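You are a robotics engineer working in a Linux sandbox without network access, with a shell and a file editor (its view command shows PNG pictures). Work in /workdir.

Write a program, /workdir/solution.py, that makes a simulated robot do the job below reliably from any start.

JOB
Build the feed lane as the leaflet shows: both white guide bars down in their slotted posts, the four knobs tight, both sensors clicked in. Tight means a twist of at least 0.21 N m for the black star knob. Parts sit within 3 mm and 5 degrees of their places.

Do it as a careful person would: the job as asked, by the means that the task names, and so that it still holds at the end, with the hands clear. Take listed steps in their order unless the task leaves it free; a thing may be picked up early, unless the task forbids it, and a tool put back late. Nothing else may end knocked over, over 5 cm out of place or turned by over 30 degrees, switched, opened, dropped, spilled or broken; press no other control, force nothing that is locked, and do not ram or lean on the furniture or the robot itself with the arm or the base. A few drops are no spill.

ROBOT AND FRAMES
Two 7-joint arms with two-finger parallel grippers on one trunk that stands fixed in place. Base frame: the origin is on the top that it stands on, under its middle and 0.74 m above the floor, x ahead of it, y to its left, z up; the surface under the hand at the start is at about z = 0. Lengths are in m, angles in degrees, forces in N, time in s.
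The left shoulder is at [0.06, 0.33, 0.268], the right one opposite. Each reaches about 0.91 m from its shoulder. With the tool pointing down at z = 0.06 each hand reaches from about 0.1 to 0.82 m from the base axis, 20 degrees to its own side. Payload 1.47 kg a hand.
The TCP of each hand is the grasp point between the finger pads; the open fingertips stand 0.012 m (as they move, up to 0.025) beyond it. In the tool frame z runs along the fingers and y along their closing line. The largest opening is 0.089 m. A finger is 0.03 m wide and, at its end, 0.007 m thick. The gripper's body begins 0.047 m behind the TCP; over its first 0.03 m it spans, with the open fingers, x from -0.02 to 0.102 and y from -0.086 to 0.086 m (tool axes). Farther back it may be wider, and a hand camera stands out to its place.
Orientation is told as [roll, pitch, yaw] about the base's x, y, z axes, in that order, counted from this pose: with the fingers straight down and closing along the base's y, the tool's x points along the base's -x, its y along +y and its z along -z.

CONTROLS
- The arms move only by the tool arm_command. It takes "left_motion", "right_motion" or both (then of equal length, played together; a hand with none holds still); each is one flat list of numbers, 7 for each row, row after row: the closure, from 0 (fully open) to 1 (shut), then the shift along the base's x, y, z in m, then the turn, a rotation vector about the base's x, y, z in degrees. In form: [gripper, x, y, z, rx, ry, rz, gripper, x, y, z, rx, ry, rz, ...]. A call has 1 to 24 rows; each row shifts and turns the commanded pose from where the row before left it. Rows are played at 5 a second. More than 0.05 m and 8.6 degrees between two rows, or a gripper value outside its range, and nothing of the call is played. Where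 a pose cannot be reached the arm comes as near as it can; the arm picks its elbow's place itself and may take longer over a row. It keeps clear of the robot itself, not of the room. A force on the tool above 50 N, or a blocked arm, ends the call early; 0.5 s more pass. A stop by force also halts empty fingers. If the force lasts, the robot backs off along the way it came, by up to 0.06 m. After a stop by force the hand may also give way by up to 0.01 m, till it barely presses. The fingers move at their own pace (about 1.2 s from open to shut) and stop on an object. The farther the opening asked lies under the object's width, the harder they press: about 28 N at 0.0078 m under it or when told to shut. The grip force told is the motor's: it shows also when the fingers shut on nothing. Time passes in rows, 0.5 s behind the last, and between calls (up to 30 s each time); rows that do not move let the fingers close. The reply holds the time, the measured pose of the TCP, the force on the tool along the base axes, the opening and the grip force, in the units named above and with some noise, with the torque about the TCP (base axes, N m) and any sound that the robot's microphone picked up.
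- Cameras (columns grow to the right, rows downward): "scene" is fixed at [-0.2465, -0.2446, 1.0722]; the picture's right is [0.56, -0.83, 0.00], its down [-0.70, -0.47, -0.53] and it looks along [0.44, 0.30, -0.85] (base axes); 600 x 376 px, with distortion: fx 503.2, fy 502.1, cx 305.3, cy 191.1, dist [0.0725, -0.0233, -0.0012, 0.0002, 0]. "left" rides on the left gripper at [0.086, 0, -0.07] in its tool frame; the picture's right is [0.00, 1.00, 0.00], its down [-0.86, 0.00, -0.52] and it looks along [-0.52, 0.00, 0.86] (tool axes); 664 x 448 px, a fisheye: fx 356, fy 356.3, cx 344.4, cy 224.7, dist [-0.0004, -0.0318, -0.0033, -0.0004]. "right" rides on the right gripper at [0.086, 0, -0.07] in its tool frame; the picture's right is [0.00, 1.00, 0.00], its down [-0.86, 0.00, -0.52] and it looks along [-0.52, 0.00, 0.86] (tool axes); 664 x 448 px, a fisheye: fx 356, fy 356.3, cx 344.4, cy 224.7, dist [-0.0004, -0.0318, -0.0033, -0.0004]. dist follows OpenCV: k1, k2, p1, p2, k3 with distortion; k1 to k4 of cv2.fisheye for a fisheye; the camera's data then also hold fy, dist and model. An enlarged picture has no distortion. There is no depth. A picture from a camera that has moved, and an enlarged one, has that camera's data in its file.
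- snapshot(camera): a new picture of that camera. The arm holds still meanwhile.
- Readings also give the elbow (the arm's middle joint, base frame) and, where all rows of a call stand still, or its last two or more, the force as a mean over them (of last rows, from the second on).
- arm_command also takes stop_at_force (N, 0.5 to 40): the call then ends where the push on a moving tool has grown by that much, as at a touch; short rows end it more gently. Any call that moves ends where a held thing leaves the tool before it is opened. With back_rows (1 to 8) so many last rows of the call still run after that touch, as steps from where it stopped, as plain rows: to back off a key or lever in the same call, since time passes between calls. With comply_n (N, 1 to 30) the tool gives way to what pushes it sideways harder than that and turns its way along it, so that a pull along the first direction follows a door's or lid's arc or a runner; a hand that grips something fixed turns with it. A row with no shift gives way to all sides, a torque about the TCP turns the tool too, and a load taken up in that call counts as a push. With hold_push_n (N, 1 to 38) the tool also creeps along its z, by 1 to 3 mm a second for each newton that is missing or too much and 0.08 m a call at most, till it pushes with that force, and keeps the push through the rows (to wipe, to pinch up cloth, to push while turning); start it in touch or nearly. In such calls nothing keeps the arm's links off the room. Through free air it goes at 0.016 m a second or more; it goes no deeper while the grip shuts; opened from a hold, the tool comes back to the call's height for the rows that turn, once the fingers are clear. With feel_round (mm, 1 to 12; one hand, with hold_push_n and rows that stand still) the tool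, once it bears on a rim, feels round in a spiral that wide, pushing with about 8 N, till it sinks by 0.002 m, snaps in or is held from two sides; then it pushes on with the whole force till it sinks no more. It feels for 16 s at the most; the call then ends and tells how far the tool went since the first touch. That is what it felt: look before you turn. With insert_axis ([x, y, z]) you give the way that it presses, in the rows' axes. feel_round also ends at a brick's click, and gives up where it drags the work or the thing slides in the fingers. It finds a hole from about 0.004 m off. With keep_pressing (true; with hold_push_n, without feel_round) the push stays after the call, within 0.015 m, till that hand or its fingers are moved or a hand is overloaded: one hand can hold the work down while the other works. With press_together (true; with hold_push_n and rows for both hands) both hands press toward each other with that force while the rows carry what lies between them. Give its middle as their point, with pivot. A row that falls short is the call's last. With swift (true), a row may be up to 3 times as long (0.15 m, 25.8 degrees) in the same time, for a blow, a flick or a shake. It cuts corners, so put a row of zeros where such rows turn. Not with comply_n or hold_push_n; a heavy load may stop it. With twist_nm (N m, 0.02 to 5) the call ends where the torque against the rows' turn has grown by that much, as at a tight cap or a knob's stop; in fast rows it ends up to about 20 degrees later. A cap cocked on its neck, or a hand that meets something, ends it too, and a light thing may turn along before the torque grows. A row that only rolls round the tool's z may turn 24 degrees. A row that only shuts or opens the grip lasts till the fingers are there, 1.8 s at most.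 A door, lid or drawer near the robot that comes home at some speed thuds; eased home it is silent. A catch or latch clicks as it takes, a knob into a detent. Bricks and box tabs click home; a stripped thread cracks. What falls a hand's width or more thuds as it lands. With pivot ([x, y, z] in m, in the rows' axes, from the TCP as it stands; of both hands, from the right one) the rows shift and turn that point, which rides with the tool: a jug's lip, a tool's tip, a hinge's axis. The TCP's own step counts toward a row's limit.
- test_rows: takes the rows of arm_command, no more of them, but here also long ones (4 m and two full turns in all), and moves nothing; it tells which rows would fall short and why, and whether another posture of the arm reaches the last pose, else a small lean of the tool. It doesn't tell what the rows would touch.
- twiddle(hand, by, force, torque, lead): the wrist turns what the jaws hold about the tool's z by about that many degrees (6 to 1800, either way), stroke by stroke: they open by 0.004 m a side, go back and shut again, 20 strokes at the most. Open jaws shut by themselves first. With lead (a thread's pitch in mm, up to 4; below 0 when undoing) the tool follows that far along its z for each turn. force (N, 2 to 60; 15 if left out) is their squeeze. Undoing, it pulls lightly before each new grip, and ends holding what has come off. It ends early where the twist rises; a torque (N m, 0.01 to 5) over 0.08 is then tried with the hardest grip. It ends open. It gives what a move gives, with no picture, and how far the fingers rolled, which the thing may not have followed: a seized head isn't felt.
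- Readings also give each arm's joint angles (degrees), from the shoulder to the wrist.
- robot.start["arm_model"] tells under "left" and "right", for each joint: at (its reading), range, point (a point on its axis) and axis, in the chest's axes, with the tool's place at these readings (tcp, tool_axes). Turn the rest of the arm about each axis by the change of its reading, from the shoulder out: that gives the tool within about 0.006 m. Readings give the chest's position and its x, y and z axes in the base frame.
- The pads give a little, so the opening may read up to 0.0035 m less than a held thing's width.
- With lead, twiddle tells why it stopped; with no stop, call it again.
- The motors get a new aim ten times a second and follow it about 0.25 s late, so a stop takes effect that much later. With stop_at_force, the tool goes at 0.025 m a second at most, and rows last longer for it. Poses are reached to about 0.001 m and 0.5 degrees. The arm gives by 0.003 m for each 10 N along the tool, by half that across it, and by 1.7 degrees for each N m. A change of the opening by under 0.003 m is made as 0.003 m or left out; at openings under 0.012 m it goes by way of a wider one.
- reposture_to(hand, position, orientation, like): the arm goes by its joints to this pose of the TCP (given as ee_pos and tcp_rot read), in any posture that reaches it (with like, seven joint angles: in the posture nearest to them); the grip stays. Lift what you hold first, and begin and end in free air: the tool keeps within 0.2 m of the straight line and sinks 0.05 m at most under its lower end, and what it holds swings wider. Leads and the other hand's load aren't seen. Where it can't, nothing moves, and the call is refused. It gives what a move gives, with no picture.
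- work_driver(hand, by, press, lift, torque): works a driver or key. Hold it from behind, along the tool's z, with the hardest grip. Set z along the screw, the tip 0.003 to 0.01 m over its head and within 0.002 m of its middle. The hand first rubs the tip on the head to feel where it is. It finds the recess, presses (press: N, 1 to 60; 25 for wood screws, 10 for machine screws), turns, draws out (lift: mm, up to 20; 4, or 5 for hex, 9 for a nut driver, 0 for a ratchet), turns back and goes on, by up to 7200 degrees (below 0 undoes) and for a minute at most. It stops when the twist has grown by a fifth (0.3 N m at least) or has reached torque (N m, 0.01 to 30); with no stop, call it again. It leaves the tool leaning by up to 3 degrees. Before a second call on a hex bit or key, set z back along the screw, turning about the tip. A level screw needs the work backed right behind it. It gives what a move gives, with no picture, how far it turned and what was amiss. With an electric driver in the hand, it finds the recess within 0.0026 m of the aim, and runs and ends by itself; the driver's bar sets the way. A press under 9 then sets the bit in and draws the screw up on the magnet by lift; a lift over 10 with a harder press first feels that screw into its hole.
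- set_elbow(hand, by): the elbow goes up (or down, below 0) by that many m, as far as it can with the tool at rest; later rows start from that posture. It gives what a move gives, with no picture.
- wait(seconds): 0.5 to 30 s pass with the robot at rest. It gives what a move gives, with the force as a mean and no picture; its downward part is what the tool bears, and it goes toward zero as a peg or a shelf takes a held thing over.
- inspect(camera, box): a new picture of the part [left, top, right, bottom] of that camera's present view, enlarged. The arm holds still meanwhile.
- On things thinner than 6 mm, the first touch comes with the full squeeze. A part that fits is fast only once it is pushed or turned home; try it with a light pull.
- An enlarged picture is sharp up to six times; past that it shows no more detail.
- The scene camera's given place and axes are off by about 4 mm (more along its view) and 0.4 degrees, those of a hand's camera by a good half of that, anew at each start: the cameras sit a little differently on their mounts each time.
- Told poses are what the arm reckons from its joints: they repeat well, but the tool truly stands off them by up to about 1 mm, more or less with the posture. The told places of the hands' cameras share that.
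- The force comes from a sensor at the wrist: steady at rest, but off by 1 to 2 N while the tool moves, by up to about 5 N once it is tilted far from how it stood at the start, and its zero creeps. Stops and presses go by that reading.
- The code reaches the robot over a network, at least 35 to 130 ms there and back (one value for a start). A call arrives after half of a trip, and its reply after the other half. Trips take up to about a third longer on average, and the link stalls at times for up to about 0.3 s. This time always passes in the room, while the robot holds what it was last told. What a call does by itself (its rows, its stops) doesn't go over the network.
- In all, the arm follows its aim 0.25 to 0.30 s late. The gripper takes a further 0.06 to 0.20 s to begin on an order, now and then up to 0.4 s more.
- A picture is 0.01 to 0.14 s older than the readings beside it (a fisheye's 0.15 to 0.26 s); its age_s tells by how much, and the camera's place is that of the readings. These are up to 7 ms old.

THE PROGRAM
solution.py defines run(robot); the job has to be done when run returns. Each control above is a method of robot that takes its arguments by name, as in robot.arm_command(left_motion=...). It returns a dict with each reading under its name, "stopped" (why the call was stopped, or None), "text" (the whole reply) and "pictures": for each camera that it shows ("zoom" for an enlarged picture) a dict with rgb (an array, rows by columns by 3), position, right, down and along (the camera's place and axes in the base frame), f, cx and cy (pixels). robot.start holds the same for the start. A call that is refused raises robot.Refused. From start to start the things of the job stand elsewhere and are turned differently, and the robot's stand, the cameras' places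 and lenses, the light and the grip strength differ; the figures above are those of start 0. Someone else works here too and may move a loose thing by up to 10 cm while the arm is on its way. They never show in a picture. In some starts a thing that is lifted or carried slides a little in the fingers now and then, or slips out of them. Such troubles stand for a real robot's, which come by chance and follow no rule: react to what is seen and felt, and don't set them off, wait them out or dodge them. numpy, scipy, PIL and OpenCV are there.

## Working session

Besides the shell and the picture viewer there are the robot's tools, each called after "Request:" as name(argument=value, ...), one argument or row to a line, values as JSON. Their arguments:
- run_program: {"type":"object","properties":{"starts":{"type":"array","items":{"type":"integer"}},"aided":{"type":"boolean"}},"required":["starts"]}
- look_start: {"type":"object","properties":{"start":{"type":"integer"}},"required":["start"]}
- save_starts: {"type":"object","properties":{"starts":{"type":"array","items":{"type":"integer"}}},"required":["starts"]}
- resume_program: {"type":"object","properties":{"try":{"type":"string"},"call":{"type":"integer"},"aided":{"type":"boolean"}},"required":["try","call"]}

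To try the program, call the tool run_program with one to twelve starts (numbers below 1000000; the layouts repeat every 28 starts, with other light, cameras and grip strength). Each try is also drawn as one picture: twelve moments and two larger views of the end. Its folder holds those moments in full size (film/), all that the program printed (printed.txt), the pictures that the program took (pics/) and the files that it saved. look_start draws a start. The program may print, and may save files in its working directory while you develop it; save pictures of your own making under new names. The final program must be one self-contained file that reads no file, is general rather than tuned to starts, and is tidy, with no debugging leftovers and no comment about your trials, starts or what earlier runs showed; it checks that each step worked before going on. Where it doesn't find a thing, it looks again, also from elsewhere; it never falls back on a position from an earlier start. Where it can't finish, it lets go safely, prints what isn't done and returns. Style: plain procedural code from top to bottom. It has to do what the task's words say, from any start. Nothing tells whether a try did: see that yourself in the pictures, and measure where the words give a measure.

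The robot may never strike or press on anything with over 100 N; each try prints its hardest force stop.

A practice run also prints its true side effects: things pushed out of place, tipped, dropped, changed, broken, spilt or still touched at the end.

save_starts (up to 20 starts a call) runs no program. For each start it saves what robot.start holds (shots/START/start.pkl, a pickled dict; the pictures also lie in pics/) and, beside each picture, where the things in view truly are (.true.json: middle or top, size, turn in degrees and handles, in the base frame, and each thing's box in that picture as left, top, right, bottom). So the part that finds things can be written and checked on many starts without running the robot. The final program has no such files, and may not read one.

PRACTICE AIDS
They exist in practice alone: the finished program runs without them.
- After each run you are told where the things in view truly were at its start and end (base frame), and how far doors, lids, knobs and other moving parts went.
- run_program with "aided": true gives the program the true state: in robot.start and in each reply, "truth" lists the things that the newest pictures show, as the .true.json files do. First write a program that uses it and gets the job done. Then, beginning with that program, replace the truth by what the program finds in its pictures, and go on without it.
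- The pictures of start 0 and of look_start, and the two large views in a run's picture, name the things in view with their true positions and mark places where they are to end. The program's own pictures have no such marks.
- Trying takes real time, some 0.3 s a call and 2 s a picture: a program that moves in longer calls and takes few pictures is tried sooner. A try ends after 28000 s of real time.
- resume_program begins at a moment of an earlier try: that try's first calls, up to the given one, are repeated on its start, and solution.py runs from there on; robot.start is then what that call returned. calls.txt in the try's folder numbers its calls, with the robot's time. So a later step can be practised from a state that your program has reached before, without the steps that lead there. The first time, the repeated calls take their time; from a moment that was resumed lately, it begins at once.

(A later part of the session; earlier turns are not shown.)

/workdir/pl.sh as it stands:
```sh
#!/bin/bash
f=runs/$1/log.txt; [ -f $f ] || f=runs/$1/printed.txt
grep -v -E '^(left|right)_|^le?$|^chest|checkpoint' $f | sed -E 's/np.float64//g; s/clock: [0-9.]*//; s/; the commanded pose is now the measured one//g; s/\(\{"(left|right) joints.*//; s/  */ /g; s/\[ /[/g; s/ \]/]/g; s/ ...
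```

Request:
run_program(
  starts=[20,21,22,23,24,25,26,27,34,44,41,35],
)

```text
start 20: the program ran to its end; ended at 1719 s after 730 calls; force stops 0; side effects: none; picture: runs/025_start20/film.png
truly, at the start (base frame, m): green slide strip middle [0.394, -0.022, 0.008], turned -88.0 degrees; white guide bar middle [0.394, 0.266, 0.05], turned 4.0 degrees; blue bridge middle [0.566, 0.391, 0.006], turned 100.0 degrees; green slide strip middle [0.462, 0.033, 0.008], turned -79.0 degrees; white guide bar middle [0.372, -0.243, 0.05], turned -1.0 degrees; blue bridge middle [0.44, -0.439, 0.006], turned -78.0 degrees; slotted post middle [0.439, 0.202, 0.052], turned -41.0 degrees; slotted post middle [0.331, 0.337, 0.052], turned -168.0 degrees; slotted post middle [0.417, -0.291, 0.052], turned 179.0 degrees; slotted post middle [0.176, -0.059, 0.052], turned -34.0 degrees; red stop block middle [0.177, 0.156, 0.028], turned -151.0 degrees; orange sensor middle [0.056, -0.121, 0.013], turned -83.0 degrees; orange sensor middle [0.146, -0.18, 0.013], turned -38.0 degrees; black star knob middle [0.288, 0.457, 0.012], turned 152.0 degrees; black star knob middle [0.2, 0.271, 0.012], turned 28.0 degrees; black star knob middle [0.295, -0.345, 0.012], turned -57.0 degrees
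truly, at the end (base frame, m): green slide strip middle [0.306, 0.0, 0.019], turned -90.0 degrees; white guide bar middle [0.234, 0.0, 0.066], turned 90.0 degrees; blue bridge middle [0.286, 0.166, 0.122], turned 90.0 degrees; green slide strip middle [0.265, 0.001, 0.019], turned -90.0 degrees; white guide bar middle [0.338, 0.0, 0.066], turned -90.0 degrees; blue bridge middle [0.285, -0.165, 0.122], turned -90.0 degrees; slotted post middle [0.337, 0.159, 0.063], turned 90.0 degrees; slotted post middle [0.233, 0.159, 0.063], turned 90.0 degrees; slotted post middle [0.337, -0.159, 0.063], turned -90.0 degrees; slotted post middle [0.233, -0.159, 0.063], turned -90.0 degrees; red stop block middle [0.286, -0.164, 0.039], turned -90.0 degrees; orange sensor middle [0.285, -0.165, 0.131], turned 100.0 degrees; orange sensor middle [0.286, 0.166, 0.131], turned 172.0 degrees; black star knob middle [0.233, 0.166, 0.14], turned 135.0 degrees; black star knob middle [0.337, 0.166, 0.14], turned 9.0 degrees; black star knob middle [0.233, -0.166, 0.14], turned -76.0 degrees
2 said; 730 calls; 145:Trouble: there is no room round the block. ['730:The feed lane is built.']

start 21: the program ran to its end; ended at 1861 s after 822 calls; force stops 0; side effects: none; picture: runs/025_start21/film.png
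truly, at the start (base frame, m): green slide strip middle [0.403, 0.223, 0.008], turned -89.0 degrees; white guide bar middle [0.321, 0.398, 0.05], turned 1.0 degrees; blue bridge middle [0.326, 0.593, 0.006], turned -120.0 degrees; green slide strip middle [0.471, 0.233, 0.008], turned -93.0 degrees; white guide bar middle [0.36, -0.096, 0.05], turned -2.0 degrees; blue bridge middle [0.473, -0.283, 0.006], turned -164.0 degrees; slotted post middle [0.074, 0.212, 0.052], turned 115.0 degrees; slotted post middle [0.374, 0.477, 0.052], turned -155.0 degrees; slotted post middle [0.051, -0.103, 0.052], turned 69.0 degrees; slotted post middle [0.241, -0.339, 0.052], turned -53.0 degrees; red stop block middle [0.535, 0.526, 0.028], turned -170.0 degrees; orange sensor middle [0.147, -0.157, 0.013], turned 165.0 degrees; orange sensor middle [0.323, -0.182, 0.013], turned 172.0 degrees; black star knob middle [0.535, 0.607, 0.012], turned 1.0 degrees; black star knob middle [0.497, 0.459, 0.012], turned -116.0 degrees; black star knob middle [0.145, 0.095, 0.012], turned 147.0 degrees
truly, at the end (base frame, m): green slide strip middle [0.305, 0.15, 0.019], turned -90.0 degrees; white guide bar middle [0.233, 0.15, 0.066], turned 90.0 degrees; blue bridge middle [0.285, 0.316, 0.122], turned -90.0 degrees; green slide strip middle [0.265, 0.15, 0.019], turned -90.0 degrees; white guide bar middle [0.338, 0.15, 0.066], turned -90.0 degrees; blue bridge middle [0.285, -0.016, 0.122], turned -91.0 degrees; slotted post middle [0.337, 0.309, 0.063], turned 90.0 degrees; slotted post middle [0.233, 0.309, 0.063], turned 90.0 degrees; slotted post middle [0.233, -0.009, 0.063], turned -90.0 degrees; slotted post middle [0.337, -0.009, 0.063], turned -91.0 degrees; red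 stop block middle [0.285, -0.015, 0.039], turned -90.0 degrees; orange sensor middle [0.285, 0.316, 0.131], turned -89.0 degrees; orange sensor middle [0.285, -0.016, 0.131], turned 102.0 degrees; black star knob middle [0.233, 0.316, 0.14], turned -20.0 degrees; black star knob middle [0.337, 0.316, 0.14], turned -147.0 degrees; black star knob middle [0.233, -0.016, 0.14], turned 126.0 degrees
2 said; 822 calls; 371:Trouble: the bar is not where it was seen. ['822:The feed lane is built.']

start 22: the program ran to its end; ended at 2120 s after 990 calls; force stops 0; side effects: none; picture: runs/025_start22/film.png
truly, at the start (base frame, m): green slide strip middle [0.398, 0.195, 0.008], turned -82.0 degrees; white guide bar middle [0.381, 0.409, 0.05], turned 0.0 degrees; blue bridge middle [0.622, 0.472, 0.006], turned 126.0 degrees; green slide strip middle [0.47, 0.184, 0.008], turned 80.0 degrees; white guide bar middle [0.42, -0.107, 0.05], turned 2.0 degrees; blue bridge middle [0.138, -0.199, 0.006], turned 137.0 degrees; slotted post middle [0.299, 0.588, 0.052], turned -145.0 degrees; slotted post middle [0.093, 0.21, 0.052], turned -171.0 degrees; slotted post middle [0.378, -0.29, 0.052], turned 90.0 degrees; slotted post middle [0.072, -0.096, 0.052], turned 175.0 degrees; red stop block middle [0.461, 0.348, 0.028], turned -175.0 degrees; orange sensor middle [0.274, -0.249, 0.013], turned 162.0 degrees; orange sensor middle [0.575, -0.29, 0.013], turned 48.0 degrees; black star knob middle [0.173, 0.527, 0.012], turned 45.0 degrees; black star knob middle [0.406, 0.357, 0.012], turned -159.0 degrees; black star knob middle [0.426, 0.022, 0.012], turned 96.0 degrees
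truly, at the end (base frame, m): green slide strip middle [0.265, 0.15, 0.019], turned -90.0 degrees; white guide bar middle [0.233, 0.149, 0.066], turned -90.0 degrees; blue bridge middle [0.286, 0.316, 0.122], turned 90.0 degrees; green slide strip middle [0.305, 0.15, 0.019], turned 90.0 degrees; white guide bar middle [0.338, 0.151, 0.066], turned 90.0 degrees; blue bridge middle [0.286, -0.016, 0.122], turned 90.0 degrees; slotted post middle [0.233, 0.309, 0.063], turned 91.0 degrees; slotted post middle [0.337, 0.309, 0.063], turned 90.0 degrees; slotted post middle [0.337, -0.009, 0.063], turned -90.0 degrees; slotted post middle [0.233, -0.009, 0.063], turned -89.0 degrees; red stop block middle [0.286, -0.015, 0.039], turned -90.0 degrees; orange sensor middle [0.286, 0.316, 0.131], turned -56.0 degrees; orange sensor middle [0.286, -0.016, 0.131], turned -169.0 degrees; black star knob middle [0.233, 0.316, 0.14], turned 18.0 degrees; black star knob middle [0.337, 0.316, 0.14], turned 166.0 degrees; black star knob middle [0.233, -0.016, 0.14], turned 62.0 degrees
7 said; 990 calls; 90:Trouble: the fingers met something on the way to the strip. | 270:Trouble: stopped in row 11 (right hand): the held thing left the t | 431:Trouble: stopped in row 5 (left hand): the held thing left the too | 475:Trouble: the bar is not where it was seen. | 591:Trouble: stopped in row 8 (left hand ['990:The feed lane is built.']

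start 23: the program ran to its end; ended at 346 s after 205 calls; force stops 0; side effects: none; picture: runs/025_start23/film.png
truly, at the start (base frame, m): green slide strip middle [0.379, 0.176, 0.008], turned -91.0 degrees; white guide bar middle [0.315, 0.414, 0.05], turned -1.0 degrees; blue bridge middle [0.42, 0.506, 0.006], turned -69.0 degrees; green slide strip middle [0.443, 0.148, 0.008], turned -80.0 degrees; white guide bar middle [0.328, -0.101, 0.05], turned 0.0 degrees; blue bridge middle [0.608, -0.225, 0.006], turned -8.0 degrees; slotted post middle [0.172, 0.484, 0.052], turned -3.0 degrees; slotted post middle [0.303, 0.564, 0.052], turned 52.0 degrees; slotted post middle [0.11, 0.132, 0.052], turned -6.0 degrees; slotted post middle [0.394, -0.214, 0.052], turned -94.0 degrees; red stop block middle [0.432, 0.332, 0.028], turned 139.0 degrees; orange sensor middle [0.105, -0.189, 0.013], turned 72.0 degrees; orange sensor middle [0.476, -0.184, 0.013], turned -7.0 degrees; black star knob middle [0.085, 0.19, 0.012], turned 109.0 degrees; black star knob middle [0.413, 0.66, 0.012], turned 16.0 degrees; black star knob middle [0.485, -0.328, 0.012], turned -44.0 degrees
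truly, at the end (base frame, m): green slide strip middle [0.382, 0.251, 0.008], turned -90.0 degrees; white guide bar middle [0.315, 0.414, 0.05], turned -1.0 degrees; blue bridge middle [0.42, 0.506, 0.006], turned -69.0 degrees; green slide strip middle [0.305, 0.149, 0.019], turned -90.0 degrees; white guide bar middle [0.328, -0.101, 0.05], turned 0.0 degrees; blue bridge middle [0.608, -0.225, 0.006], turned -8.0 degrees; slotted post middle [0.172, 0.484, 0.052], turned -3.0 degrees; slotted post middle [0.303, 0.564, 0.052], turned 52.0 degrees; slotted post middle [0.11, 0.132, 0.052], turned -6.0 degrees; slotted post middle [0.394, -0.214, 0.052], turned -94.0 degrees; red stop block middle [0.295, -0.285, 0.028], turned 0.0 degrees; orange sensor middle [0.105, -0.189, 0.013], turned 72.0 degrees; orange sensor middle [0.476, -0.184, 0.013], turned -7.0 degrees; black star knob middle [0.085, 0.19, 0.012], turned 109.0 degrees; black star knob middle [0.413, 0.66, 0.012], turned 16.0 degrees; black star knob middle [0.485, -0.328, 0.012], turned -44.0 degrees
15 said; 205 calls; 173:Trouble: no strip can be reached. | 175:Trouble: no strip can be reached. | 177:Trouble: no strip can be reached. | 179:Trouble: no strip can be reached. | 181:Trouble: no strip can be reached. | 183:Trouble: no strip can be reached. | 185:Trouble: no strip can be reached. | 187:Trouble: no stri ['205:Not fitted: 1 of 2 strips, 1 of 1 blocks, 4 of 4 posts, 2 of 2 bars, 2 of 2 bridges, 4 of 4 knobs, 2 of 2 sensors.']

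start 24: the program ran to its end; ended at 1704 s after 767 calls; force stops 0; side effects: none; picture: runs/025_start24/film.png
truly, at the start (base frame, m): green slide strip middle [0.389, -0.056, 0.008], turned -84.0 degrees; white guide bar middle [0.274, 0.213, 0.05], turned -6.0 degrees; blue bridge middle [0.496, 0.308, 0.006], turned 100.0 degrees; green slide strip middle [0.469, -0.059, 0.008], turned -93.0 degrees; white guide bar middle [0.377, -0.315, 0.05], turned 0.0 degrees; blue bridge middle [0.315, -0.395, 0.006], turned -103.0 degrees; slotted post middle [0.118, 0.118, 0.052], turned 18.0 degrees; slotted post middle [0.275, 0.353, 0.052], turned 112.0 degrees; slotted post middle [0.065, -0.155, 0.052], turned 75.0 degrees; slotted post middle [0.177, -0.175, 0.052], turned -159.0 degrees; red stop block middle [0.41, 0.153, 0.028], turned -87.0 degrees; orange sensor middle [0.267, -0.56, 0.013], turned 34.0 degrees; orange sensor middle [0.378, -0.236, 0.027], turned -28.0 degrees; black star knob middle [0.429, 0.414, 0.012], turned -101.0 degrees; black star knob middle [0.357, 0.36, 0.012], turned -63.0 degrees; black star knob middle [0.169, -0.476, 0.012], turned -97.0 degrees
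truly, at the end (base frame, m): green slide strip middle [0.265, -0.051, 0.019], turned -90.0 degrees; white guide bar middle [0.233, -0.05, 0.066], turned -90.0 degrees; blue bridge middle [0.286, 0.116, 0.122], turned 90.0 degrees; green slide strip middle [0.305, -0.05, 0.019], turned -90.0 degrees; white guide bar middle [0.337, -0.049, 0.066], turned 90.0 degrees; blue bridge middle [0.285, -0.215, 0.122], turned -90.0 degrees; slotted post middle [0.337, 0.109, 0.063], turned 90.0 degrees; slotted post middle [0.233, 0.109, 0.063], turned 89.0 degrees; slotted post middle [0.233, -0.209, 0.063], turned -90.0 degrees; slotted post middle [0.337, -0.209, 0.063], turned -89.0 degrees; red stop block middle [0.285, -0.214, 0.039], turned -90.0 degrees; orange sensor middle [0.285, -0.215, 0.131], turned -90.0 degrees; orange sensor middle [0.286, 0.116, 0.131], turned -27.0 degrees; black star knob middle [0.233, 0.116, 0.14], turned -126.0 degrees; black star knob middle [0.337, 0.116, 0.14], turned -87.0 degrees; black star knob middle [0.233, -0.216, 0.14], turned -112.0 degrees
2 said; 767 calls; 447:Trouble: the fingers met something on the way to the bridge. ['767:The feed lane is built.']

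start 25: the program ran to its end; ended at 987 s after 681 calls; force stops 0; side effects: none; picture: runs/025_start25/film.png
truly, at the start (base frame, m): green slide strip middle [0.353, -0.199, 0.008], turned -83.0 degrees; white guide bar middle [0.217, 0.059, 0.05], turned 9.0 degrees; blue bridge middle [0.417, 0.18, 0.006], turned 53.0 degrees; green slide strip middle [0.417, -0.221, 0.008], turned -97.0 degrees; white guide bar middle [0.327, -0.455, 0.05], turned -4.0 degrees; blue bridge middle [0.461, -0.652, 0.006], turned 163.0 degrees; slotted post middle [0.024, 0.104, 0.052], turned -45.0 degrees; slotted post middle [0.111, 0.148, 0.052], turned 87.0 degrees; slotted post middle [0.116, -0.241, 0.052], turned -85.0 degrees; slotted post middle [0.075, -0.484, 0.052], turned -180.0 degrees; red stop block middle [0.128, -0.107, 0.028], turned 147.0 degrees; orange sensor middle [0.204, -0.545, 0.013], turned 88.0 degrees; orange sensor middle [0.313, -0.528, 0.013], turned -75.0 degrees; black star knob middle [0.254, 0.161, 0.012], turned 99.0 degrees; black star knob middle [0.333, -0.009, 0.012], turned -69.0 degrees; black star knob middle [0.252, -0.558, 0.012], turned -93.0 degrees
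truly, at the end (base frame, m): green slide strip middle [0.255, -0.2, 0.019], turned 90.0 degrees; white guide bar middle [0.217, 0.059, 0.05], turned 9.0 degrees; blue bridge middle [0.417, 0.18, 0.006], turned 53.0 degrees; green slide strip middle [0.215, -0.2, 0.019], turned -90.0 degrees; white guide bar middle [0.281, 0.267, 0.05], turned 45.0 degrees; blue bridge middle [0.461, -0.652, 0.006], turned 163.0 degrees; slotted post middle [0.183, -0.041, 0.063], turned 90.0 degrees; slotted post middle [0.287, -0.041, 0.063], turned 90.0 degrees; slotted post middle [0.116, -0.241, 0.052], turned -85.0 degrees; slotted post middle [0.184, -0.358, 0.063], turned -90.0 degrees; red stop block middle [0.235, -0.365, 0.039], turned 90.0 degrees; orange sensor middle [0.204, -0.545, 0.013], turned 88.0 degrees; orange sensor middle [0.313, -0.528, 0.013], turned -75.0 degrees; black star knob middle [0.254, 0.161, 0.012], turned 99.0 degrees; black star knob middle [0.386, -0.035, 0.012], turned 30.0 degrees; black star knob middle [0.252, -0.558, 0.012], turned -93.0 degrees
28 said; 681 calls; 233:Trouble: the block cannot be brought to its place. | 264:Trouble: no clear way for the arm. | 292:Trouble: no clear way for the arm. | 334:Trouble: the arm did not take the planned posture. | 345:Trouble: the block slipped out of the fingers. | 370:Trouble: stopped in row 5 (right hand): the hel ['681:Not fitted: 1 of 4 posts, 2 of 2 bars, 2 of 2 bridges, 4 of 4 knobs, 2 of 2 sensors.']

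start 26: the program ran to its end; ended at 2113 s after 1004 calls; force stops 0; side effects: none; picture: runs/025_start26/film.png
truly, at the start (base frame, m): green slide strip middle [0.406, 0.047, 0.008], turned -92.0 degrees; white guide bar middle [0.344, 0.297, 0.05], turned -4.0 degrees; blue bridge middle [0.357, 0.484, 0.006], turned -149.0 degrees; green slide strip middle [0.457, 0.025, 0.008], turned -88.0 degrees; white guide bar middle [0.349, -0.188, 0.05], turned -3.0 degrees; blue bridge middle [0.543, -0.305, 0.006], turned 11.0 degrees; slotted post middle [0.097, 0.198, 0.052], turned 30.0 degrees; slotted post middle [0.337, 0.362, 0.052], turned 93.0 degrees; slotted post middle [0.081, -0.203, 0.052], turned 96.0 degrees; slotted post middle [0.218, -0.475, 0.052], turned -65.0 degrees; red stop block middle [0.442, 0.21, 0.028], turned -56.0 degrees; orange sensor middle [0.096, -0.135, 0.013], turned 161.0 degrees; orange sensor middle [0.181, -0.016, 0.013], turned -74.0 degrees; black star knob middle [0.468, 0.371, 0.012], turned 176.0 degrees; black star knob middle [0.59, 0.418, 0.012], turned 22.0 degrees; black star knob middle [0.43, -0.259, 0.012], turned 149.0 degrees
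truly, at the end (base frame, m): green slide strip middle [0.305, 0.05, 0.019], turned -90.0 degrees; white guide bar middle [0.336, 0.05, 0.066], turned -90.0 degrees; blue bridge middle [0.285, 0.216, 0.122], turned -90.0 degrees; green slide strip middle [0.265, 0.05, 0.019], turned -90.0 degrees; white guide bar middle [0.232, 0.05, 0.066], turned -90.0 degrees; blue bridge middle [0.285, -0.115, 0.122], turned 90.0 degrees; slotted post middle [0.233, 0.209, 0.063], turned 89.0 degrees; slotted post middle [0.337, 0.209, 0.063], turned 89.0 degrees; slotted post middle [0.337, -0.108, 0.063], turned -89.0 degrees; slotted post middle [0.233, -0.109, 0.063], turned -90.0 degrees; red stop block middle [0.286, -0.114, 0.039], turned -90.0 degrees; orange sensor middle [0.285, -0.115, 0.131], turned 80.0 degrees; orange sensor middle [0.285, 0.216, 0.131], turned -78.0 degrees; black star knob middle [0.233, 0.216, 0.14], turned 157.0 degrees; black star knob middle [0.337, 0.216, 0.14], turned -27.0 degrees; black star knob middle [0.233, -0.116, 0.14], turned 130.0 degrees
7 said; 1004 calls; 100:Trouble: stopped in row 6 (left hand): the held thing left the too | 202:Trouble: the block does not sit right. | 300:Trouble: stopped in row 5 (right hand): the held thing left the to | 545:Trouble: the knob does not sit right. | 563:Trouble: stopped in row 4 (right hand): the held thing left t ['1004:The feed lane is built.']

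start 27: the program ran to its end; ended at 1868 s after 830 calls; force stops 0; side effects: none; picture: runs/025_start27/film.png
truly, at the start (base frame, m): green slide strip middle [0.392, 0.138, 0.008], turned -86.0 degrees; white guide bar middle [0.347, 0.39, 0.05], turned 3.0 degrees; blue bridge middle [0.393, 0.649, 0.006], turned 90.0 degrees; green slide strip middle [0.456, 0.133, 0.008], turned -81.0 degrees; white guide bar middle [0.353, -0.114, 0.05], turned 7.0 degrees; blue bridge middle [0.077, -0.142, 0.006], turned -146.0 degrees; slotted post middle [0.49, 0.535, 0.052], turned 49.0 degrees; slotted post middle [0.085, 0.17, 0.052], turned 56.0 degrees; slotted post middle [0.264, -0.292, 0.052], turned 82.0 degrees; slotted post middle [0.487, -0.321, 0.052], turned 102.0 degrees; red stop block middle [0.16, 0.517, 0.028], turned -122.0 degrees; orange sensor middle [0.161, 0.19, 0.013], turned -158.0 degrees; orange sensor middle [0.557, -0.136, 0.013], turned 94.0 degrees; black star knob middle [0.406, 0.481, 0.012], turned -29.0 degrees; black star knob middle [0.14, 0.42, 0.012], turned 114.0 degrees; black star knob middle [0.481, -0.25, 0.012], turned -175.0 degrees
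truly, at the end (base frame, m): green slide strip middle [0.265, 0.15, 0.019], turned -90.0 degrees; white guide bar middle [0.233, 0.15, 0.066], turned 90.0 degrees; blue bridge middle [0.285, 0.316, 0.122], turned 90.0 degrees; green slide strip middle [0.305, 0.15, 0.019], turned -90.0 degrees; white guide bar middle [0.337, 0.15, 0.066], turned 90.0 degrees; blue bridge middle [0.286, -0.016, 0.122], turned -90.0 degrees; slotted post middle [0.233, 0.309, 0.063], turned 90.0 degrees; slotted post middle [0.337, 0.309, 0.063], turned 90.0 degrees; slotted post middle [0.233, -0.009, 0.063], turned -91.0 degrees; slotted post middle [0.337, -0.009, 0.063], turned -90.0 degrees; red stop block middle [0.285, -0.015, 0.039], turned -90.0 degrees; orange sensor middle [0.285, 0.316, 0.131], turned 106.0 degrees; orange sensor middle [0.286, -0.016, 0.131], turned 79.0 degrees; black star knob middle [0.233, 0.316, 0.14], turned -48.0 degrees; black star knob middle [0.337, 0.316, 0.14], turned 90.0 degrees; black star knob middle [0.337, -0.016, 0.14], turned 153.0 degrees
2 said; 830 calls; 406:Trouble: stopped in row 6 (left hand): the held thing left the too ['830:The feed lane is built.']

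start 34: the program ran to its end; ended at 1938 s after 818 calls; force stops 0; side effects: none; picture: runs/025_start34/film.png
truly, at the start (base frame, m): green slide strip middle [0.385, -0.24, 0.008], turned -91.0 degrees; white guide bar middle [0.372, 0.022, 0.05], turned 3.0 degrees; blue bridge middle [0.355, 0.106, 0.006], turned 103.0 degrees; green slide strip middle [0.458, -0.245, 0.008], turned -82.0 degrees; white guide bar middle [0.401, -0.521, 0.05], turned -2.0 degrees; blue bridge middle [0.137, -0.483, 0.006], turned -11.0 degrees; slotted post middle [0.53, 0.132, 0.052], turned -47.0 degrees; slotted post middle [0.38, 0.2, 0.052], turned 18.0 degrees; slotted post middle [0.422, -0.741, 0.052], turned -133.0 degrees; slotted post middle [0.503, -0.604, 0.052], turned 105.0 degrees; red stop block middle [0.461, -0.061, 0.028], turned 48.0 degrees; orange sensor middle [0.335, -0.589, 0.013], turned 133.0 degrees; orange sensor middle [0.295, -0.68, 0.013], turned -157.0 degrees; black star knob middle [0.083, 0.07, 0.012], turned 116.0 degrees; black star knob middle [0.422, 0.266, 0.012], turned 54.0 degrees; black star knob middle [0.09, -0.669, 0.012], turned 177.0 degrees
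truly, at the end (base frame, m): green slide strip middle [0.266, -0.25, 0.019], turned 90.0 degrees; white guide bar middle [0.234, -0.249, 0.066], turned 90.0 degrees; blue bridge middle [0.286, -0.084, 0.122], turned 90.0 degrees; green slide strip middle [0.305, -0.249, 0.019], turned -90.0 degrees; white guide bar middle [0.338, -0.249, 0.066], turned -90.0 degrees; blue bridge middle [0.284, -0.416, 0.122], turned 90.0 degrees; slotted post middle [0.337, -0.091, 0.063], turned 91.0 degrees; slotted post middle [0.233, -0.091, 0.063], turned 91.0 degrees; slotted post middle [0.338, -0.409, 0.063], turned -90.0 degrees; slotted post middle [0.233, -0.409, 0.063], turned -91.0 degrees; red stop block middle [0.285, -0.415, 0.039], turned 90.0 degrees; orange sensor middle [0.286, -0.084, 0.131], turned 102.0 degrees; orange sensor middle [0.284, -0.416, 0.131], turned 103.0 degrees; black star knob middle [0.337, -0.084, 0.14], turned 95.0 degrees; black star knob middle [0.233, -0.084, 0.14], turned 33.0 degrees; black star knob middle [0.337, -0.416, 0.14], turned 153.0 degrees
1 said; 818 calls;  ['818:The feed lane is built.']

start 44: the program ran to its end; ended at 2112 s after 927 calls; force stops 0; side effects: none; picture: runs/025_start44/film.png
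truly, at the start (base frame, m): green slide strip middle [0.383, 0.146, 0.008], turned -87.0 degrees; white guide bar middle [0.316, 0.426, 0.05], turned 7.0 degrees; blue bridge middle [0.574, 0.472, 0.006], turned 147.0 degrees; green slide strip middle [0.45, 0.226, 0.008], turned -91.0 degrees; white guide bar middle [0.35, -0.105, 0.05], turned 0.0 degrees; blue bridge middle [0.309, -0.219, 0.006], turned -143.0 degrees; slotted post middle [0.152, 0.577, 0.052], turned -23.0 degrees; slotted post middle [0.171, 0.255, 0.052], turned -130.0 degrees; slotted post middle [0.132, 0.11, 0.052], turned 74.0 degrees; slotted post middle [0.113, 0.02, 0.052], turned 139.0 degrees; red stop block middle [0.267, 0.54, 0.028], turned 148.0 degrees; orange sensor middle [0.163, -0.043, 0.013], turned 17.0 degrees; orange sensor middle [0.556, -0.162, 0.013], turned 159.0 degrees; black star knob middle [0.046, 0.422, 0.012], turned 155.0 degrees; black star knob middle [0.263, 0.605, 0.012], turned -137.0 degrees; black star knob middle [0.507, -0.246, 0.012], turned -53.0 degrees
truly, at the end (base frame, m): green slide strip middle [0.265, 0.149, 0.019], turned -90.0 degrees; white guide bar middle [0.338, 0.151, 0.066], turned 90.0 degrees; blue bridge middle [0.285, 0.316, 0.122], turned 90.0 degrees; green slide strip middle [0.305, 0.15, 0.019], turned -90.0 degrees; white guide bar middle [0.232, 0.151, 0.066], turned 90.0 degrees; blue bridge middle [0.285, -0.015, 0.122], turned -90.0 degrees; slotted post middle [0.338, 0.309, 0.063], turned 90.0 degrees; slotted post middle [0.233, 0.309, 0.063], turned 90.0 degrees; slotted post middle [0.337, -0.009, 0.063], turned -91.0 degrees; slotted post middle [0.233, -0.009, 0.063], turned -89.0 degrees; red stop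 block middle [0.285, -0.015, 0.039], turned 90.0 degrees; orange sensor middle [0.285, 0.316, 0.131], turned -101.0 degrees; orange sensor middle [0.285, -0.015, 0.131], turned 97.0 degrees; black star knob middle [0.233, 0.316, 0.14], turned -48.0 degrees; black star knob middle [0.337, 0.316, 0.14], turned -155.0 degrees; black star knob middle [0.233, -0.016, 0.14], turned -99.0 degrees
3 said; 927 calls; 148:Trouble: there is no room round the strip. | 256:Trouble: there is no room round the post. ['927:The feed lane is built.']

start 41: the program ran to its end; ended at 2485 s after 853 calls; force stops 0; side effects: none; picture: runs/025_start41/film.png
truly, at the start (base frame, m): green slide strip middle [0.395, -0.112, 0.008], turned -96.0 degrees; white guide bar middle [0.314, 0.081, 0.05], turned -4.0 degrees; blue bridge middle [0.077, 0.129, 0.006], turned 128.0 degrees; green slide strip middle [0.458, -0.158, 0.008], turned 87.0 degrees; white guide bar middle [0.28, -0.395, 0.05], turned 3.0 degrees; blue bridge middle [0.438, -0.555, 0.006], turned 7.0 degrees; slotted post middle [0.276, 0.276, 0.052], turned 118.0 degrees; slotted post middle [0.172, -0.015, 0.052], turned 12.0 degrees; slotted post middle [0.246, -0.481, 0.052], turned 53.0 degrees; slotted post middle [0.169, -0.149, 0.052], turned -104.0 degrees; red stop block middle [0.537, 0.151, 0.028], turned 119.0 degrees; orange sensor middle [0.17, -0.319, 0.013], turned 136.0 degrees; orange sensor middle [0.369, -0.554, 0.013], turned 82.0 degrees; black star knob middle [0.479, 0.23, 0.012], turned 33.0 degrees; black star knob middle [0.218, 0.197, 0.012], turned 107.0 degrees; black star knob middle [0.349, -0.452, 0.012], turned 44.0 degrees
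truly, at the end (base frame, m): green slide strip middle [0.305, -0.15, 0.019], turned -90.0 degrees; white guide bar middle [0.338, -0.149, 0.066], turned -90.0 degrees; blue bridge middle [0.285, 0.017, 0.122], turned 90.0 degrees; green slide strip middle [0.265, -0.15, 0.019], turned 90.0 degrees; white guide bar middle [0.233, -0.149, 0.066], turned 90.0 degrees; blue bridge middle [0.286, -0.316, 0.122], turned -90.0 degrees; slotted post middle [0.337, 0.009, 0.063], turned 91.0 degrees; slotted post middle [0.233, -0.309, 0.063], turned -91.0 degrees; slotted post middle [0.337, -0.308, 0.063], turned -90.0 degrees; slotted post middle [0.233, 0.009, 0.063], turned 90.0 degrees; red stop block middle [0.286, -0.314, 0.039], turned 90.0 degrees; orange sensor middle [0.147, -0.289, 0.013], turned -67.0 degrees; orange sensor middle [0.286, -0.316, 0.131], turned -89.0 degrees; black star knob middle [0.337, 0.016, 0.14], turned 19.0 degrees; black star knob middle [0.233, 0.016, 0.14], turned 77.0 degrees; black star knob middle [0.337, -0.316, 0.14], turned 14.0 degrees
16 said; 853 calls; 821:Trouble: no sensor can be reached. | 823:Trouble: no sensor can be reached. | 825:Trouble: no sensor can be reached. | 827:Trouble: no sensor can be reached. | 829:Trouble: no sensor can be reached. | 831:Trouble: no sensor can be reached. | 833:Trouble: no sensor can be reached. | 835:Trouble:  ['853:Not fitted: 1 of 2 sensors.']

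start 35: the program ran to its end; ended at 2034 s after 895 calls; force stops 0; side effects: none; picture: runs/025_start35/film.png
truly, at the start (base frame, m): green slide strip middle [0.394, -0.225, 0.008], turned -91.0 degrees; white guide bar middle [0.329, -0.026, 0.05], turned -8.0 degrees; blue bridge middle [0.438, 0.108, 0.006], turned -99.0 degrees; green slide strip middle [0.469, -0.256, 0.008], turned -89.0 degrees; white guide bar middle [0.366, -0.537, 0.05], turned -1.0 degrees; blue bridge middle [0.421, -0.642, 0.006], turned 91.0 degrees; slotted post middle [0.143, 0.089, 0.052], turned -34.0 degrees; slotted post middle [0.247, 0.235, 0.052], turned -4.0 degrees; slotted post middle [0.271, -0.647, 0.052], turned -96.0 degrees; slotted post middle [0.566, -0.625, 0.052], turned 173.0 degrees; red stop block middle [0.269, 0.053, 0.028], turned -18.0 degrees; orange sensor middle [0.041, -0.443, 0.013], turned 113.0 degrees; orange sensor middle [0.188, -0.405, 0.013], turned -147.0 degrees; black star knob middle [0.233, 0.166, 0.012], turned 36.0 degrees; black star knob middle [0.487, 0.188, 0.012], turned 61.0 degrees; black star knob middle [0.437, -0.724, 0.012], turned -104.0 degrees
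truly, at the end (base frame, m): green slide strip middle [0.305, -0.25, 0.019], turned -90.0 degrees; white guide bar middle [0.337, -0.251, 0.066], turned -90.0 degrees; blue bridge middle [0.286, -0.085, 0.122], turned -90.0 degrees; green slide strip middle [0.264, -0.25, 0.019], turned -90.0 degrees; white guide bar middle [0.234, -0.249, 0.066], turned -90.0 degrees; blue bridge middle [0.286, -0.416, 0.122], turned 90.0 degrees; slotted post middle [0.233, -0.091, 0.063], turned 90.0 degrees; slotted post middle [0.337, -0.091, 0.063], turned 91.0 degrees; slotted post middle [0.337, -0.409, 0.063], turned -90.0 degrees; slotted post middle [0.233, -0.409, 0.063], turned -90.0 degrees; red stop block middle [0.285, -0.415, 0.039], turned -90.0 degrees; orange sensor middle [0.286, -0.416, 0.131], turned -79.0 degrees; orange sensor middle [0.286, -0.085, 0.131], turned 171.0 degrees; black star knob middle [0.233, -0.084, 0.14], turned 3.0 degrees; black star knob middle [0.337, -0.084, 0.14], turned 33.0 degrees; black star knob middle [0.233, -0.416, 0.14], turned -126.0 degrees
5 said; 895 calls; 130:Trouble: stopped in row 11 (right hand): the held thing left the t | 300:Trouble: the post does not sit right. | 491:Trouble: stopped in row 10 (right hand): the held thing left the t | 785:Trouble: there is no room round the sensor. ['895:The feed lane is built.']
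```

```bash
cd /workdir; cat o1.txt | cut -c1-420; ./pl.sh 025_start23 | grep -v -E ' base | at \[| pressed| sank|in hand| new ' | cut -c1-150 | head -32
```

```text
0 stR stL blL AHEAD knob (baR>0.34,-0.07)AHEAD knob (poR>0.39,0.11)AHEAD knob (knR30*5>0.19,-0.19)[163]poR*3 poL poL30 poL baR baL15 brR brL15 knL+r[4] knR+r (knL15*2>0.39,0.13)[27] knL+l[7] knL+l[10] seR36+r seL36+l*2 
1 stR stR (blL>0.45,-0.10)[5] blR [5]poR poR30*6[26] poL [4]baR baL brR brL knR+r (knR15*2>0.45,-0.10)[23] knR+r[17] knR+l (seR>0.45,-0.10)[36] seR+r[18] seR35+l 
2 stL stL blR [8]poR poL poL (poR*2>0.39,-0.13)[19] poR30 [6]baR baL brR15[4] brL knR+r[14] knR+r[25] knL+l[7] knL+l[4] seR36+r*2[6] (seR15>0.39,0.05)[16] seL45+l 
3 stL stL blL [15]poL poL poL15 poL30 [7]baL baL*7 brR brL15 knL+l knR+l knL+l[8] knL+l[7] seL36+l (seL>0.39,0.12) seL35+l*2 
4 stL stR (blL>0.45,-0.14)[5] blR [12]poR15[5] poR poL poR*3 [6]baR15 baR brR (brR30*5>0.27,0.05)[21] brR knR+r[21] knR+r knR+l knL+l (seR>0.45,-0.14) seL45+l (seR>0.45,-0.14)[5] seR45+r 
5 stR stR blR*2 [5]poR poL poR baR baL brR brL knR+r knL*5+r[37] knL+l[4] knL+l seR36+r seR45+l 
6 stR <push stR40*2 [0.005 0.059] tipz 0.012 z [-0.64  0.05 -0.77] xdot 0.0>[6] (stR15>0.45,-0.23)[6] stR blR poR poR15 poL poL baR baL brR15*2 brL knR+r knR+r[10] knL+l (knR15>0.30,0.04)[5] knR+l seR36+r seR36*4+l[8] 
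7 stR stR blR AHEAD sensor <push seR44*1 [-0.035 -0.009] tipz 0.025 z [-0.49 -0.49 -0.72] xdot 0.2>[35]poR15 poR poR poR [4]baR15 baR15 brR brL knR+r[12] knR*3+r knR+l knL+l seR41+l (seR30*5>0.30,0.04)[13] seR45+r 
8 stR stL (blL>0.45,-0.13)[4] blR poR poR15 poL baR baL brR brL knR*4+r[5] knL+l <push knR40*5 [-0.035  0.009] tipz 0.012 z [ 0.17  0.62 -0.77] xdot 0.0>[89] (knR30*4>0.45,-0.13)[7] knR+r 
9 stL (blR15*4>0.45,-0.04) blR AHEAD sensor <push seR40*6 [-0.059  0.   ] tipz 0.012 z [-0.   -0.64 -0.77] xdot 0.0>[61]poR poR poL poL [7]baR1 baL brR <push brL28*0 [-0.036  0.   ] tipz 0.008 z [-0.32 -0.34 -0.88] xdot 0.1>[49] (brL60*5>0.45,0.15)[7] brL knL+r knL+r[5] (knL15>0.45,0.06)[9] knL+l knL+r[12] (seR*2>0.45,-0.04)[11] seR36+r seR45+l 
10 stL blL poR poL poL15 poL baR baL brR brL knR+r knR+r knR*3+r knL+l[4] (seR15*2>0.45,-0.04)[11] seR45+l (seL*3>0.45,-0.04)[11] seR35+r 
11 stR stR blR poR15 poR15 poR15*3 poL baR baR brR brL knR+r[10] knR+r knL+l knL+l seR46+r seR+l 
12 stR (stL15>0.45,-0.02) stR blR AHEAD knob (knL*5>0.45,-0.07)[10]poL poL poR15 poR15*3 baR baL brR brL knR+r knR+l[7] knL+l[5] knL+l (seR30>0.45,-0.07U)[6] seL+l (seR*2>0.45,-0.07)[9] seR35+r 
13 stR stR blR AHEAD sensor (baR*2>0.42,0.17)AHEAD sensor <push seR40*9 [-0.009  0.035] tipz 0.022 z [-0.17  0.62 -0.77] xdot 0.0>AHEAD sensor (seR45*4>0.45,-0.10U)[98]poR15 poR15 poR poL*2 [6]baL baL brR brR knR+r[10] knR+r knR+l knL+l seR36+r seR+l[5] 
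14 stR (stR>0.30,0.11)[6] stR (poL>0.45,-0.14)[7] (blL15>0.30,0.13)[6] blR poR15 poR15 poL poR baR baR brR brL knR+r[13] knR+r knR+r (knR30>0.30,0.04)[9] knR+r (seR>0.45,-0.14)[9] seR35+r (seR15>0.30,0.04)[11] seL35+r 
15 stR stR blR [9]poR poR15 poR poL [6]baR baL brR brL knR+r knR+r[20] knR+r[4] (knL60*6>0.30,0.03)[18] knR+r seR45+r (seR15>0.30,0.03)[6] seR45+r 
16 stL <push stL0*2 [0.001 0.126] tipz 0.003 z [ 0. -0. -1.] xdot 0.0>[7] (stL>0.45,0.15) stL blL [4]poR (poR15>0.45,0.11)[13] poL15[6] poL[4] (poR30*6>0.45,0.06)[13] poL baR baL brR brL knR+r knL+r knL+l <push knL40*5 [0.031 0.018] tipz 0.012 z [ 0.32 -0.56 -0.77] xdot 0.0>[90] (knL30*4>0.45,0.11)[22] knL+l[11] seL35+r (seL15*3>0.45,0.11)[9] seL35+l 
17 stL stL blL AHEAD sensor <push seL40*0 [0.033 0.122] tipz 0.022 z [-0.17 -0.62 -0.77] xdot 0.0>[20]poR poL15 poL15 poL15 [7]baR baL brR brL knL+r knL+r knR+l knL+r[6] (seR45>0.30,-0.23) seR35+r (seL30>0.45,0.07U)[10] seL+l 
18 stR stL blR [6]poR15 poR15 poR poL [5]baR15 baR brR brR knR+r[9] knR+r knL+r (knL15>0.30,0.04)[6] knR+r seR35+r seR35+r 
19 stL <push stL40*1 [ 0.003 -0.034] tipz 0.012 z [-0.64 -0.06 -0.77] xdot 0.0> (stL15>0.45,0.24) stL blL poR poR poL poL15 baL baL brR brL (knL15>0.30,-0.13)[6] knR+r knL+l knL+l[11] (knL15>0.30,-0.13) knR+r seL45+r (seL>0.45,0.11)[5] seL35+l 
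[19 26s] mount left [-3.87 .91 -2.4] [.285 .149 .] 4
[36 52s] mount right [-2.77 3.74 -3.64] [.285 .149 .] 4
[93 124s] sure sensor [.476 -.185 .013] [.993 -.122 -.001] 1.093 .534
[99 130s] sure sensor [.105 -.189 .013] [.306 .952 -.001] .999 .391
[99 130s] plan strip left [.444 .146 .008] 1 .021 .0
[104 138s] locate strip [2.23 -.68 -.75] [-.013 -.002 -.118] .791 [.728 .819] [.366 .13 .788]
[106 140s] locate strip [1.099 .164 .093] [.206 .029 .109] .734 [.691 .783] [.095 .054 .355]
[110 146s] grip 18.0 [-.133 .193 .056] [-.49 -.29 .16]
[111 146s] locate strip [-.577 -.804 .234] [-.155 -.021 -.119] .672 [.474 .755] [.114 .098 .45]
[130 166s] seat strip [.529 -.106 -.128] [-.22 -1.84 .04] .676 [.123 .155 .215]
[130 166s] push strip left [.38 .174 .008] [.008 .086 .] [-.64 .057 -.766] 40.0 1.51
[137 185s] pushed False [8.77 86.8 .44] [-.1 -.3 .3]
[143 192s] relay block left [.433 .332 .027] [.295 -.286 .027] 1.0 .027 2.03
[147 202s] locate block [.836 .001 -.129] [-.016 .011 .427] .8 [.849 .752] [.197 .39 .886]
[149 203s] locate block [.216 -.57 1.186] [.196 -.186 -.143] .662 [.684 .623] [.054 .12 .243]
[153 210s] grip 22.0 [.476 -.341 .091] [-.4 -.28 .56]
[154 210s] locate block [-.018 .153 -.905] [.022 .012 -.007] .681 [.724 .669] [.221 .239 .305]
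[170 234s] set down [.809 -.664 .189]
[173 239s] Trouble: no strip can be reached.
[175 247s] Trouble: no strip can be reached.
[177 254s] Trouble: no strip can be reached.
[179 262s] Trouble: no strip can be reached.
[181 269s] Trouble: no strip can be reached.
[183 276s] Trouble: no strip can be reached.
[185 284s] Trouble: no strip can be reached.
[187 291s] Trouble: no strip can be reached.
[189 299s] Trouble: no strip can be reached.
[191 306s] Trouble: no strip can be reached.
[193 314s] Trouble: no strip can be reached.
[195 322s] Trouble: no strip can be reached.
[197 330s] Trouble: no strip can be reached.
[199 338s] Stopped: not every strip could be fitted.
```

```bash
cd /workdir; ls; wc -l src/*; cat build.sh; cat rs.py; cat t54.py
```

```text
__pycache__
armfit.py
bak
build.sh
dbg.py
dev.py
devp.py
e1.py
e10.py
e11.py
e12.py
e13.py
e14.py
e15.py
e2.py
e3.py
e4.py
e5.py
e6.py
e7.py
e8.py
e9.py
ed.py
explib.py
iktest.py
kin0.py
kv.py
layouts
lib.py
lib_old.py
mastm.py
mont.py
mounts.pkl
o1.txt
o2.txt
offl.py
p1.py
p2.py
p3.py
p4.py
p5.py
p6.py
p7.py
p8.py
p9.py
pics
pl.sh
plate_fit.pkl
ra.pkl
rb.pkl
rc.pkl
rd.pkl
rs.py
runs
self16.pkl
shots
solution.py
src
start0
t1.py
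t10.py
t11.py
t12.py
t13.py
t14.py
t15.py
t16.py
t17.py
t18.py
t19.py
t2.py
t20.py
t21.py
t22.py
t23.py
t24.py
t25.py
t26.py
t27.py
t28.py
t29.py
t3.py
t30.py
t31.py
t32.py
t33.py
t34.py
t35.py
t36.py
t37.py
t38.py
t39.py
t4.py
t40.py
t41.py
t42.py
t43.py
t44.py
t45.py
t46.py
t47.py
t48.py
t49.py
t5.py
t50.py
t51.py
t52.py
t53.py
t54.py
t55.py
t56.py
t6.py
t7.py
t8.py
t9.py
t_col.py
t_self.py
tri.py
truths.py
    70 src/a_geom.py
   201 src/b_arm.py
   288 src/c_move.py
   120 src/d_models.py
   163 src/e_see.py
   244 src/f_find.py
   184 src/g_parts.py
   409 src/h_plan.py
   545 src/i_work.py
  2224 total
#!/bin/bash
# build.sh            dev build        build.sh RUN CALL [extra.py]   resume build       build.sh final
cd /workdir
cat src/[a-z]_*.py dbg.py > lib.py
if [ "$1" == final ]; then cat src/[a-z]_*.py | grep -v '  # dbg$' > solution.py
elif [ -n "$2" ]; then (cat lib.py; echo "CALL = $2"; echo "STATE = '$(cat runs/$1/state_$2.b64)'"; [ -n "$3" ] && cat $3) > solution.py
else (cat lib.py; [ -n "$1" ] && cat $1) > solution.py; fi
python3 -m py_compile solution.py
from kv import *
import zlib,base64,re
def restore(run,n,hold=None):
    s=int(run.split('start')[1]); fake(s%28 if s%28<14 else 0)
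    cs=sorted(int(re.findall(r'state_(\d+)',f)[0]) for f in glob.glob(f'runs/{run}/state_*.b64')); c=max(x for x in cs if x<=n)
    st=pickle.loads(zlib.decompress(base64.b64decode(open(f'runs/{run}/state_{c}.b64').read()))); lens=cell.lens; vars(cell).update(st)
    cell.arms={h:build_arm2(h) for h in HANDS}
    C={c[0]:c for c in pickle.load(open(f'runs/{run}/calls.pkl','rb'))}
    while 'left_ee_pos' not in C[n][3]: n-=1
    cell.reply=C[n][3]; cell.aim={h:tcp(h) for h in HANDS}
    if hold:
        h,kind=hold; p=min(loose(kind),key=lambda p:norm(p.pose[:2,3]-tcp(h)[:2,3])); cell.held[h]=p
        p.grasp=min(seat_grasps(kind),key=lambda g:apart(p.pose@g.tool,tcp(h))[1]); p.grip=inv(p.grasp.tool)
    return C
from rs import *
def go(seed,n):
    restore('023_start13',n); cell.rng=np.random.default_rng(seed); cell.lost={}
    p=min(loose('sensor'),key=lambda p:p.pose[0,3]); p.pose=nudged(p.pose,(*cell.rng.normal(size=2)*.001*(seed>0),0))
    for k,q in enumerate(loose('strip')): q.pose=cell.plate@seats('strip')[k]; q.seat=k
    def pk(part,route): cell.cur=part; cell.sl=f"{round(slant_of(route.move.tool)) or ''}"+(f'*{route.cost:.0f}' if route.cost>2 else '')
    def sd(hand,goals): cell.cur.pose=goals[0]; print(f'({cell.cur.kind[:2]}{hand[0].upper()}{cell.sl or ""}>{goals[0][0,3]:.2f},{goals[0][1,3]:.2f})',end='')
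    def dg(part,r): sh=(r.move.poses[3]-r.move.tool)[:3,3]; part.pose=nudged(part.pose,sh-.004*unit(sh)); print(f'<push {part.kind[:2]}{r.hand[0].upper()}{slant_of(r.move.tool):.0f}*{r.cost:.0f} {sh[:2]} tipz {carry(r.move.tool,(0,0,tip_reach(0)))[2]:.3f} z {r.move.tool[:3,2].round(2)} xdot {abs(r.move.tool[:3,0]@unit(sh)):.1f}>',end='')
    lib.pick,lib.set_down,lib.shove,lib.survey,lib.log=pk,sd,dg,lambda *k,**o:None,lambda *a:print('AHEAD',a[1],end=' ') if a[0]=='ahead' else None
    t0=time.time(); any(clear_ahead('post') for _ in range(8)); print(f' [{time.time()-t0:.0f}s]',p.pose[:2,3],flush=True)
for s in map(int,sys.argv[1:]): go(s,170)
```

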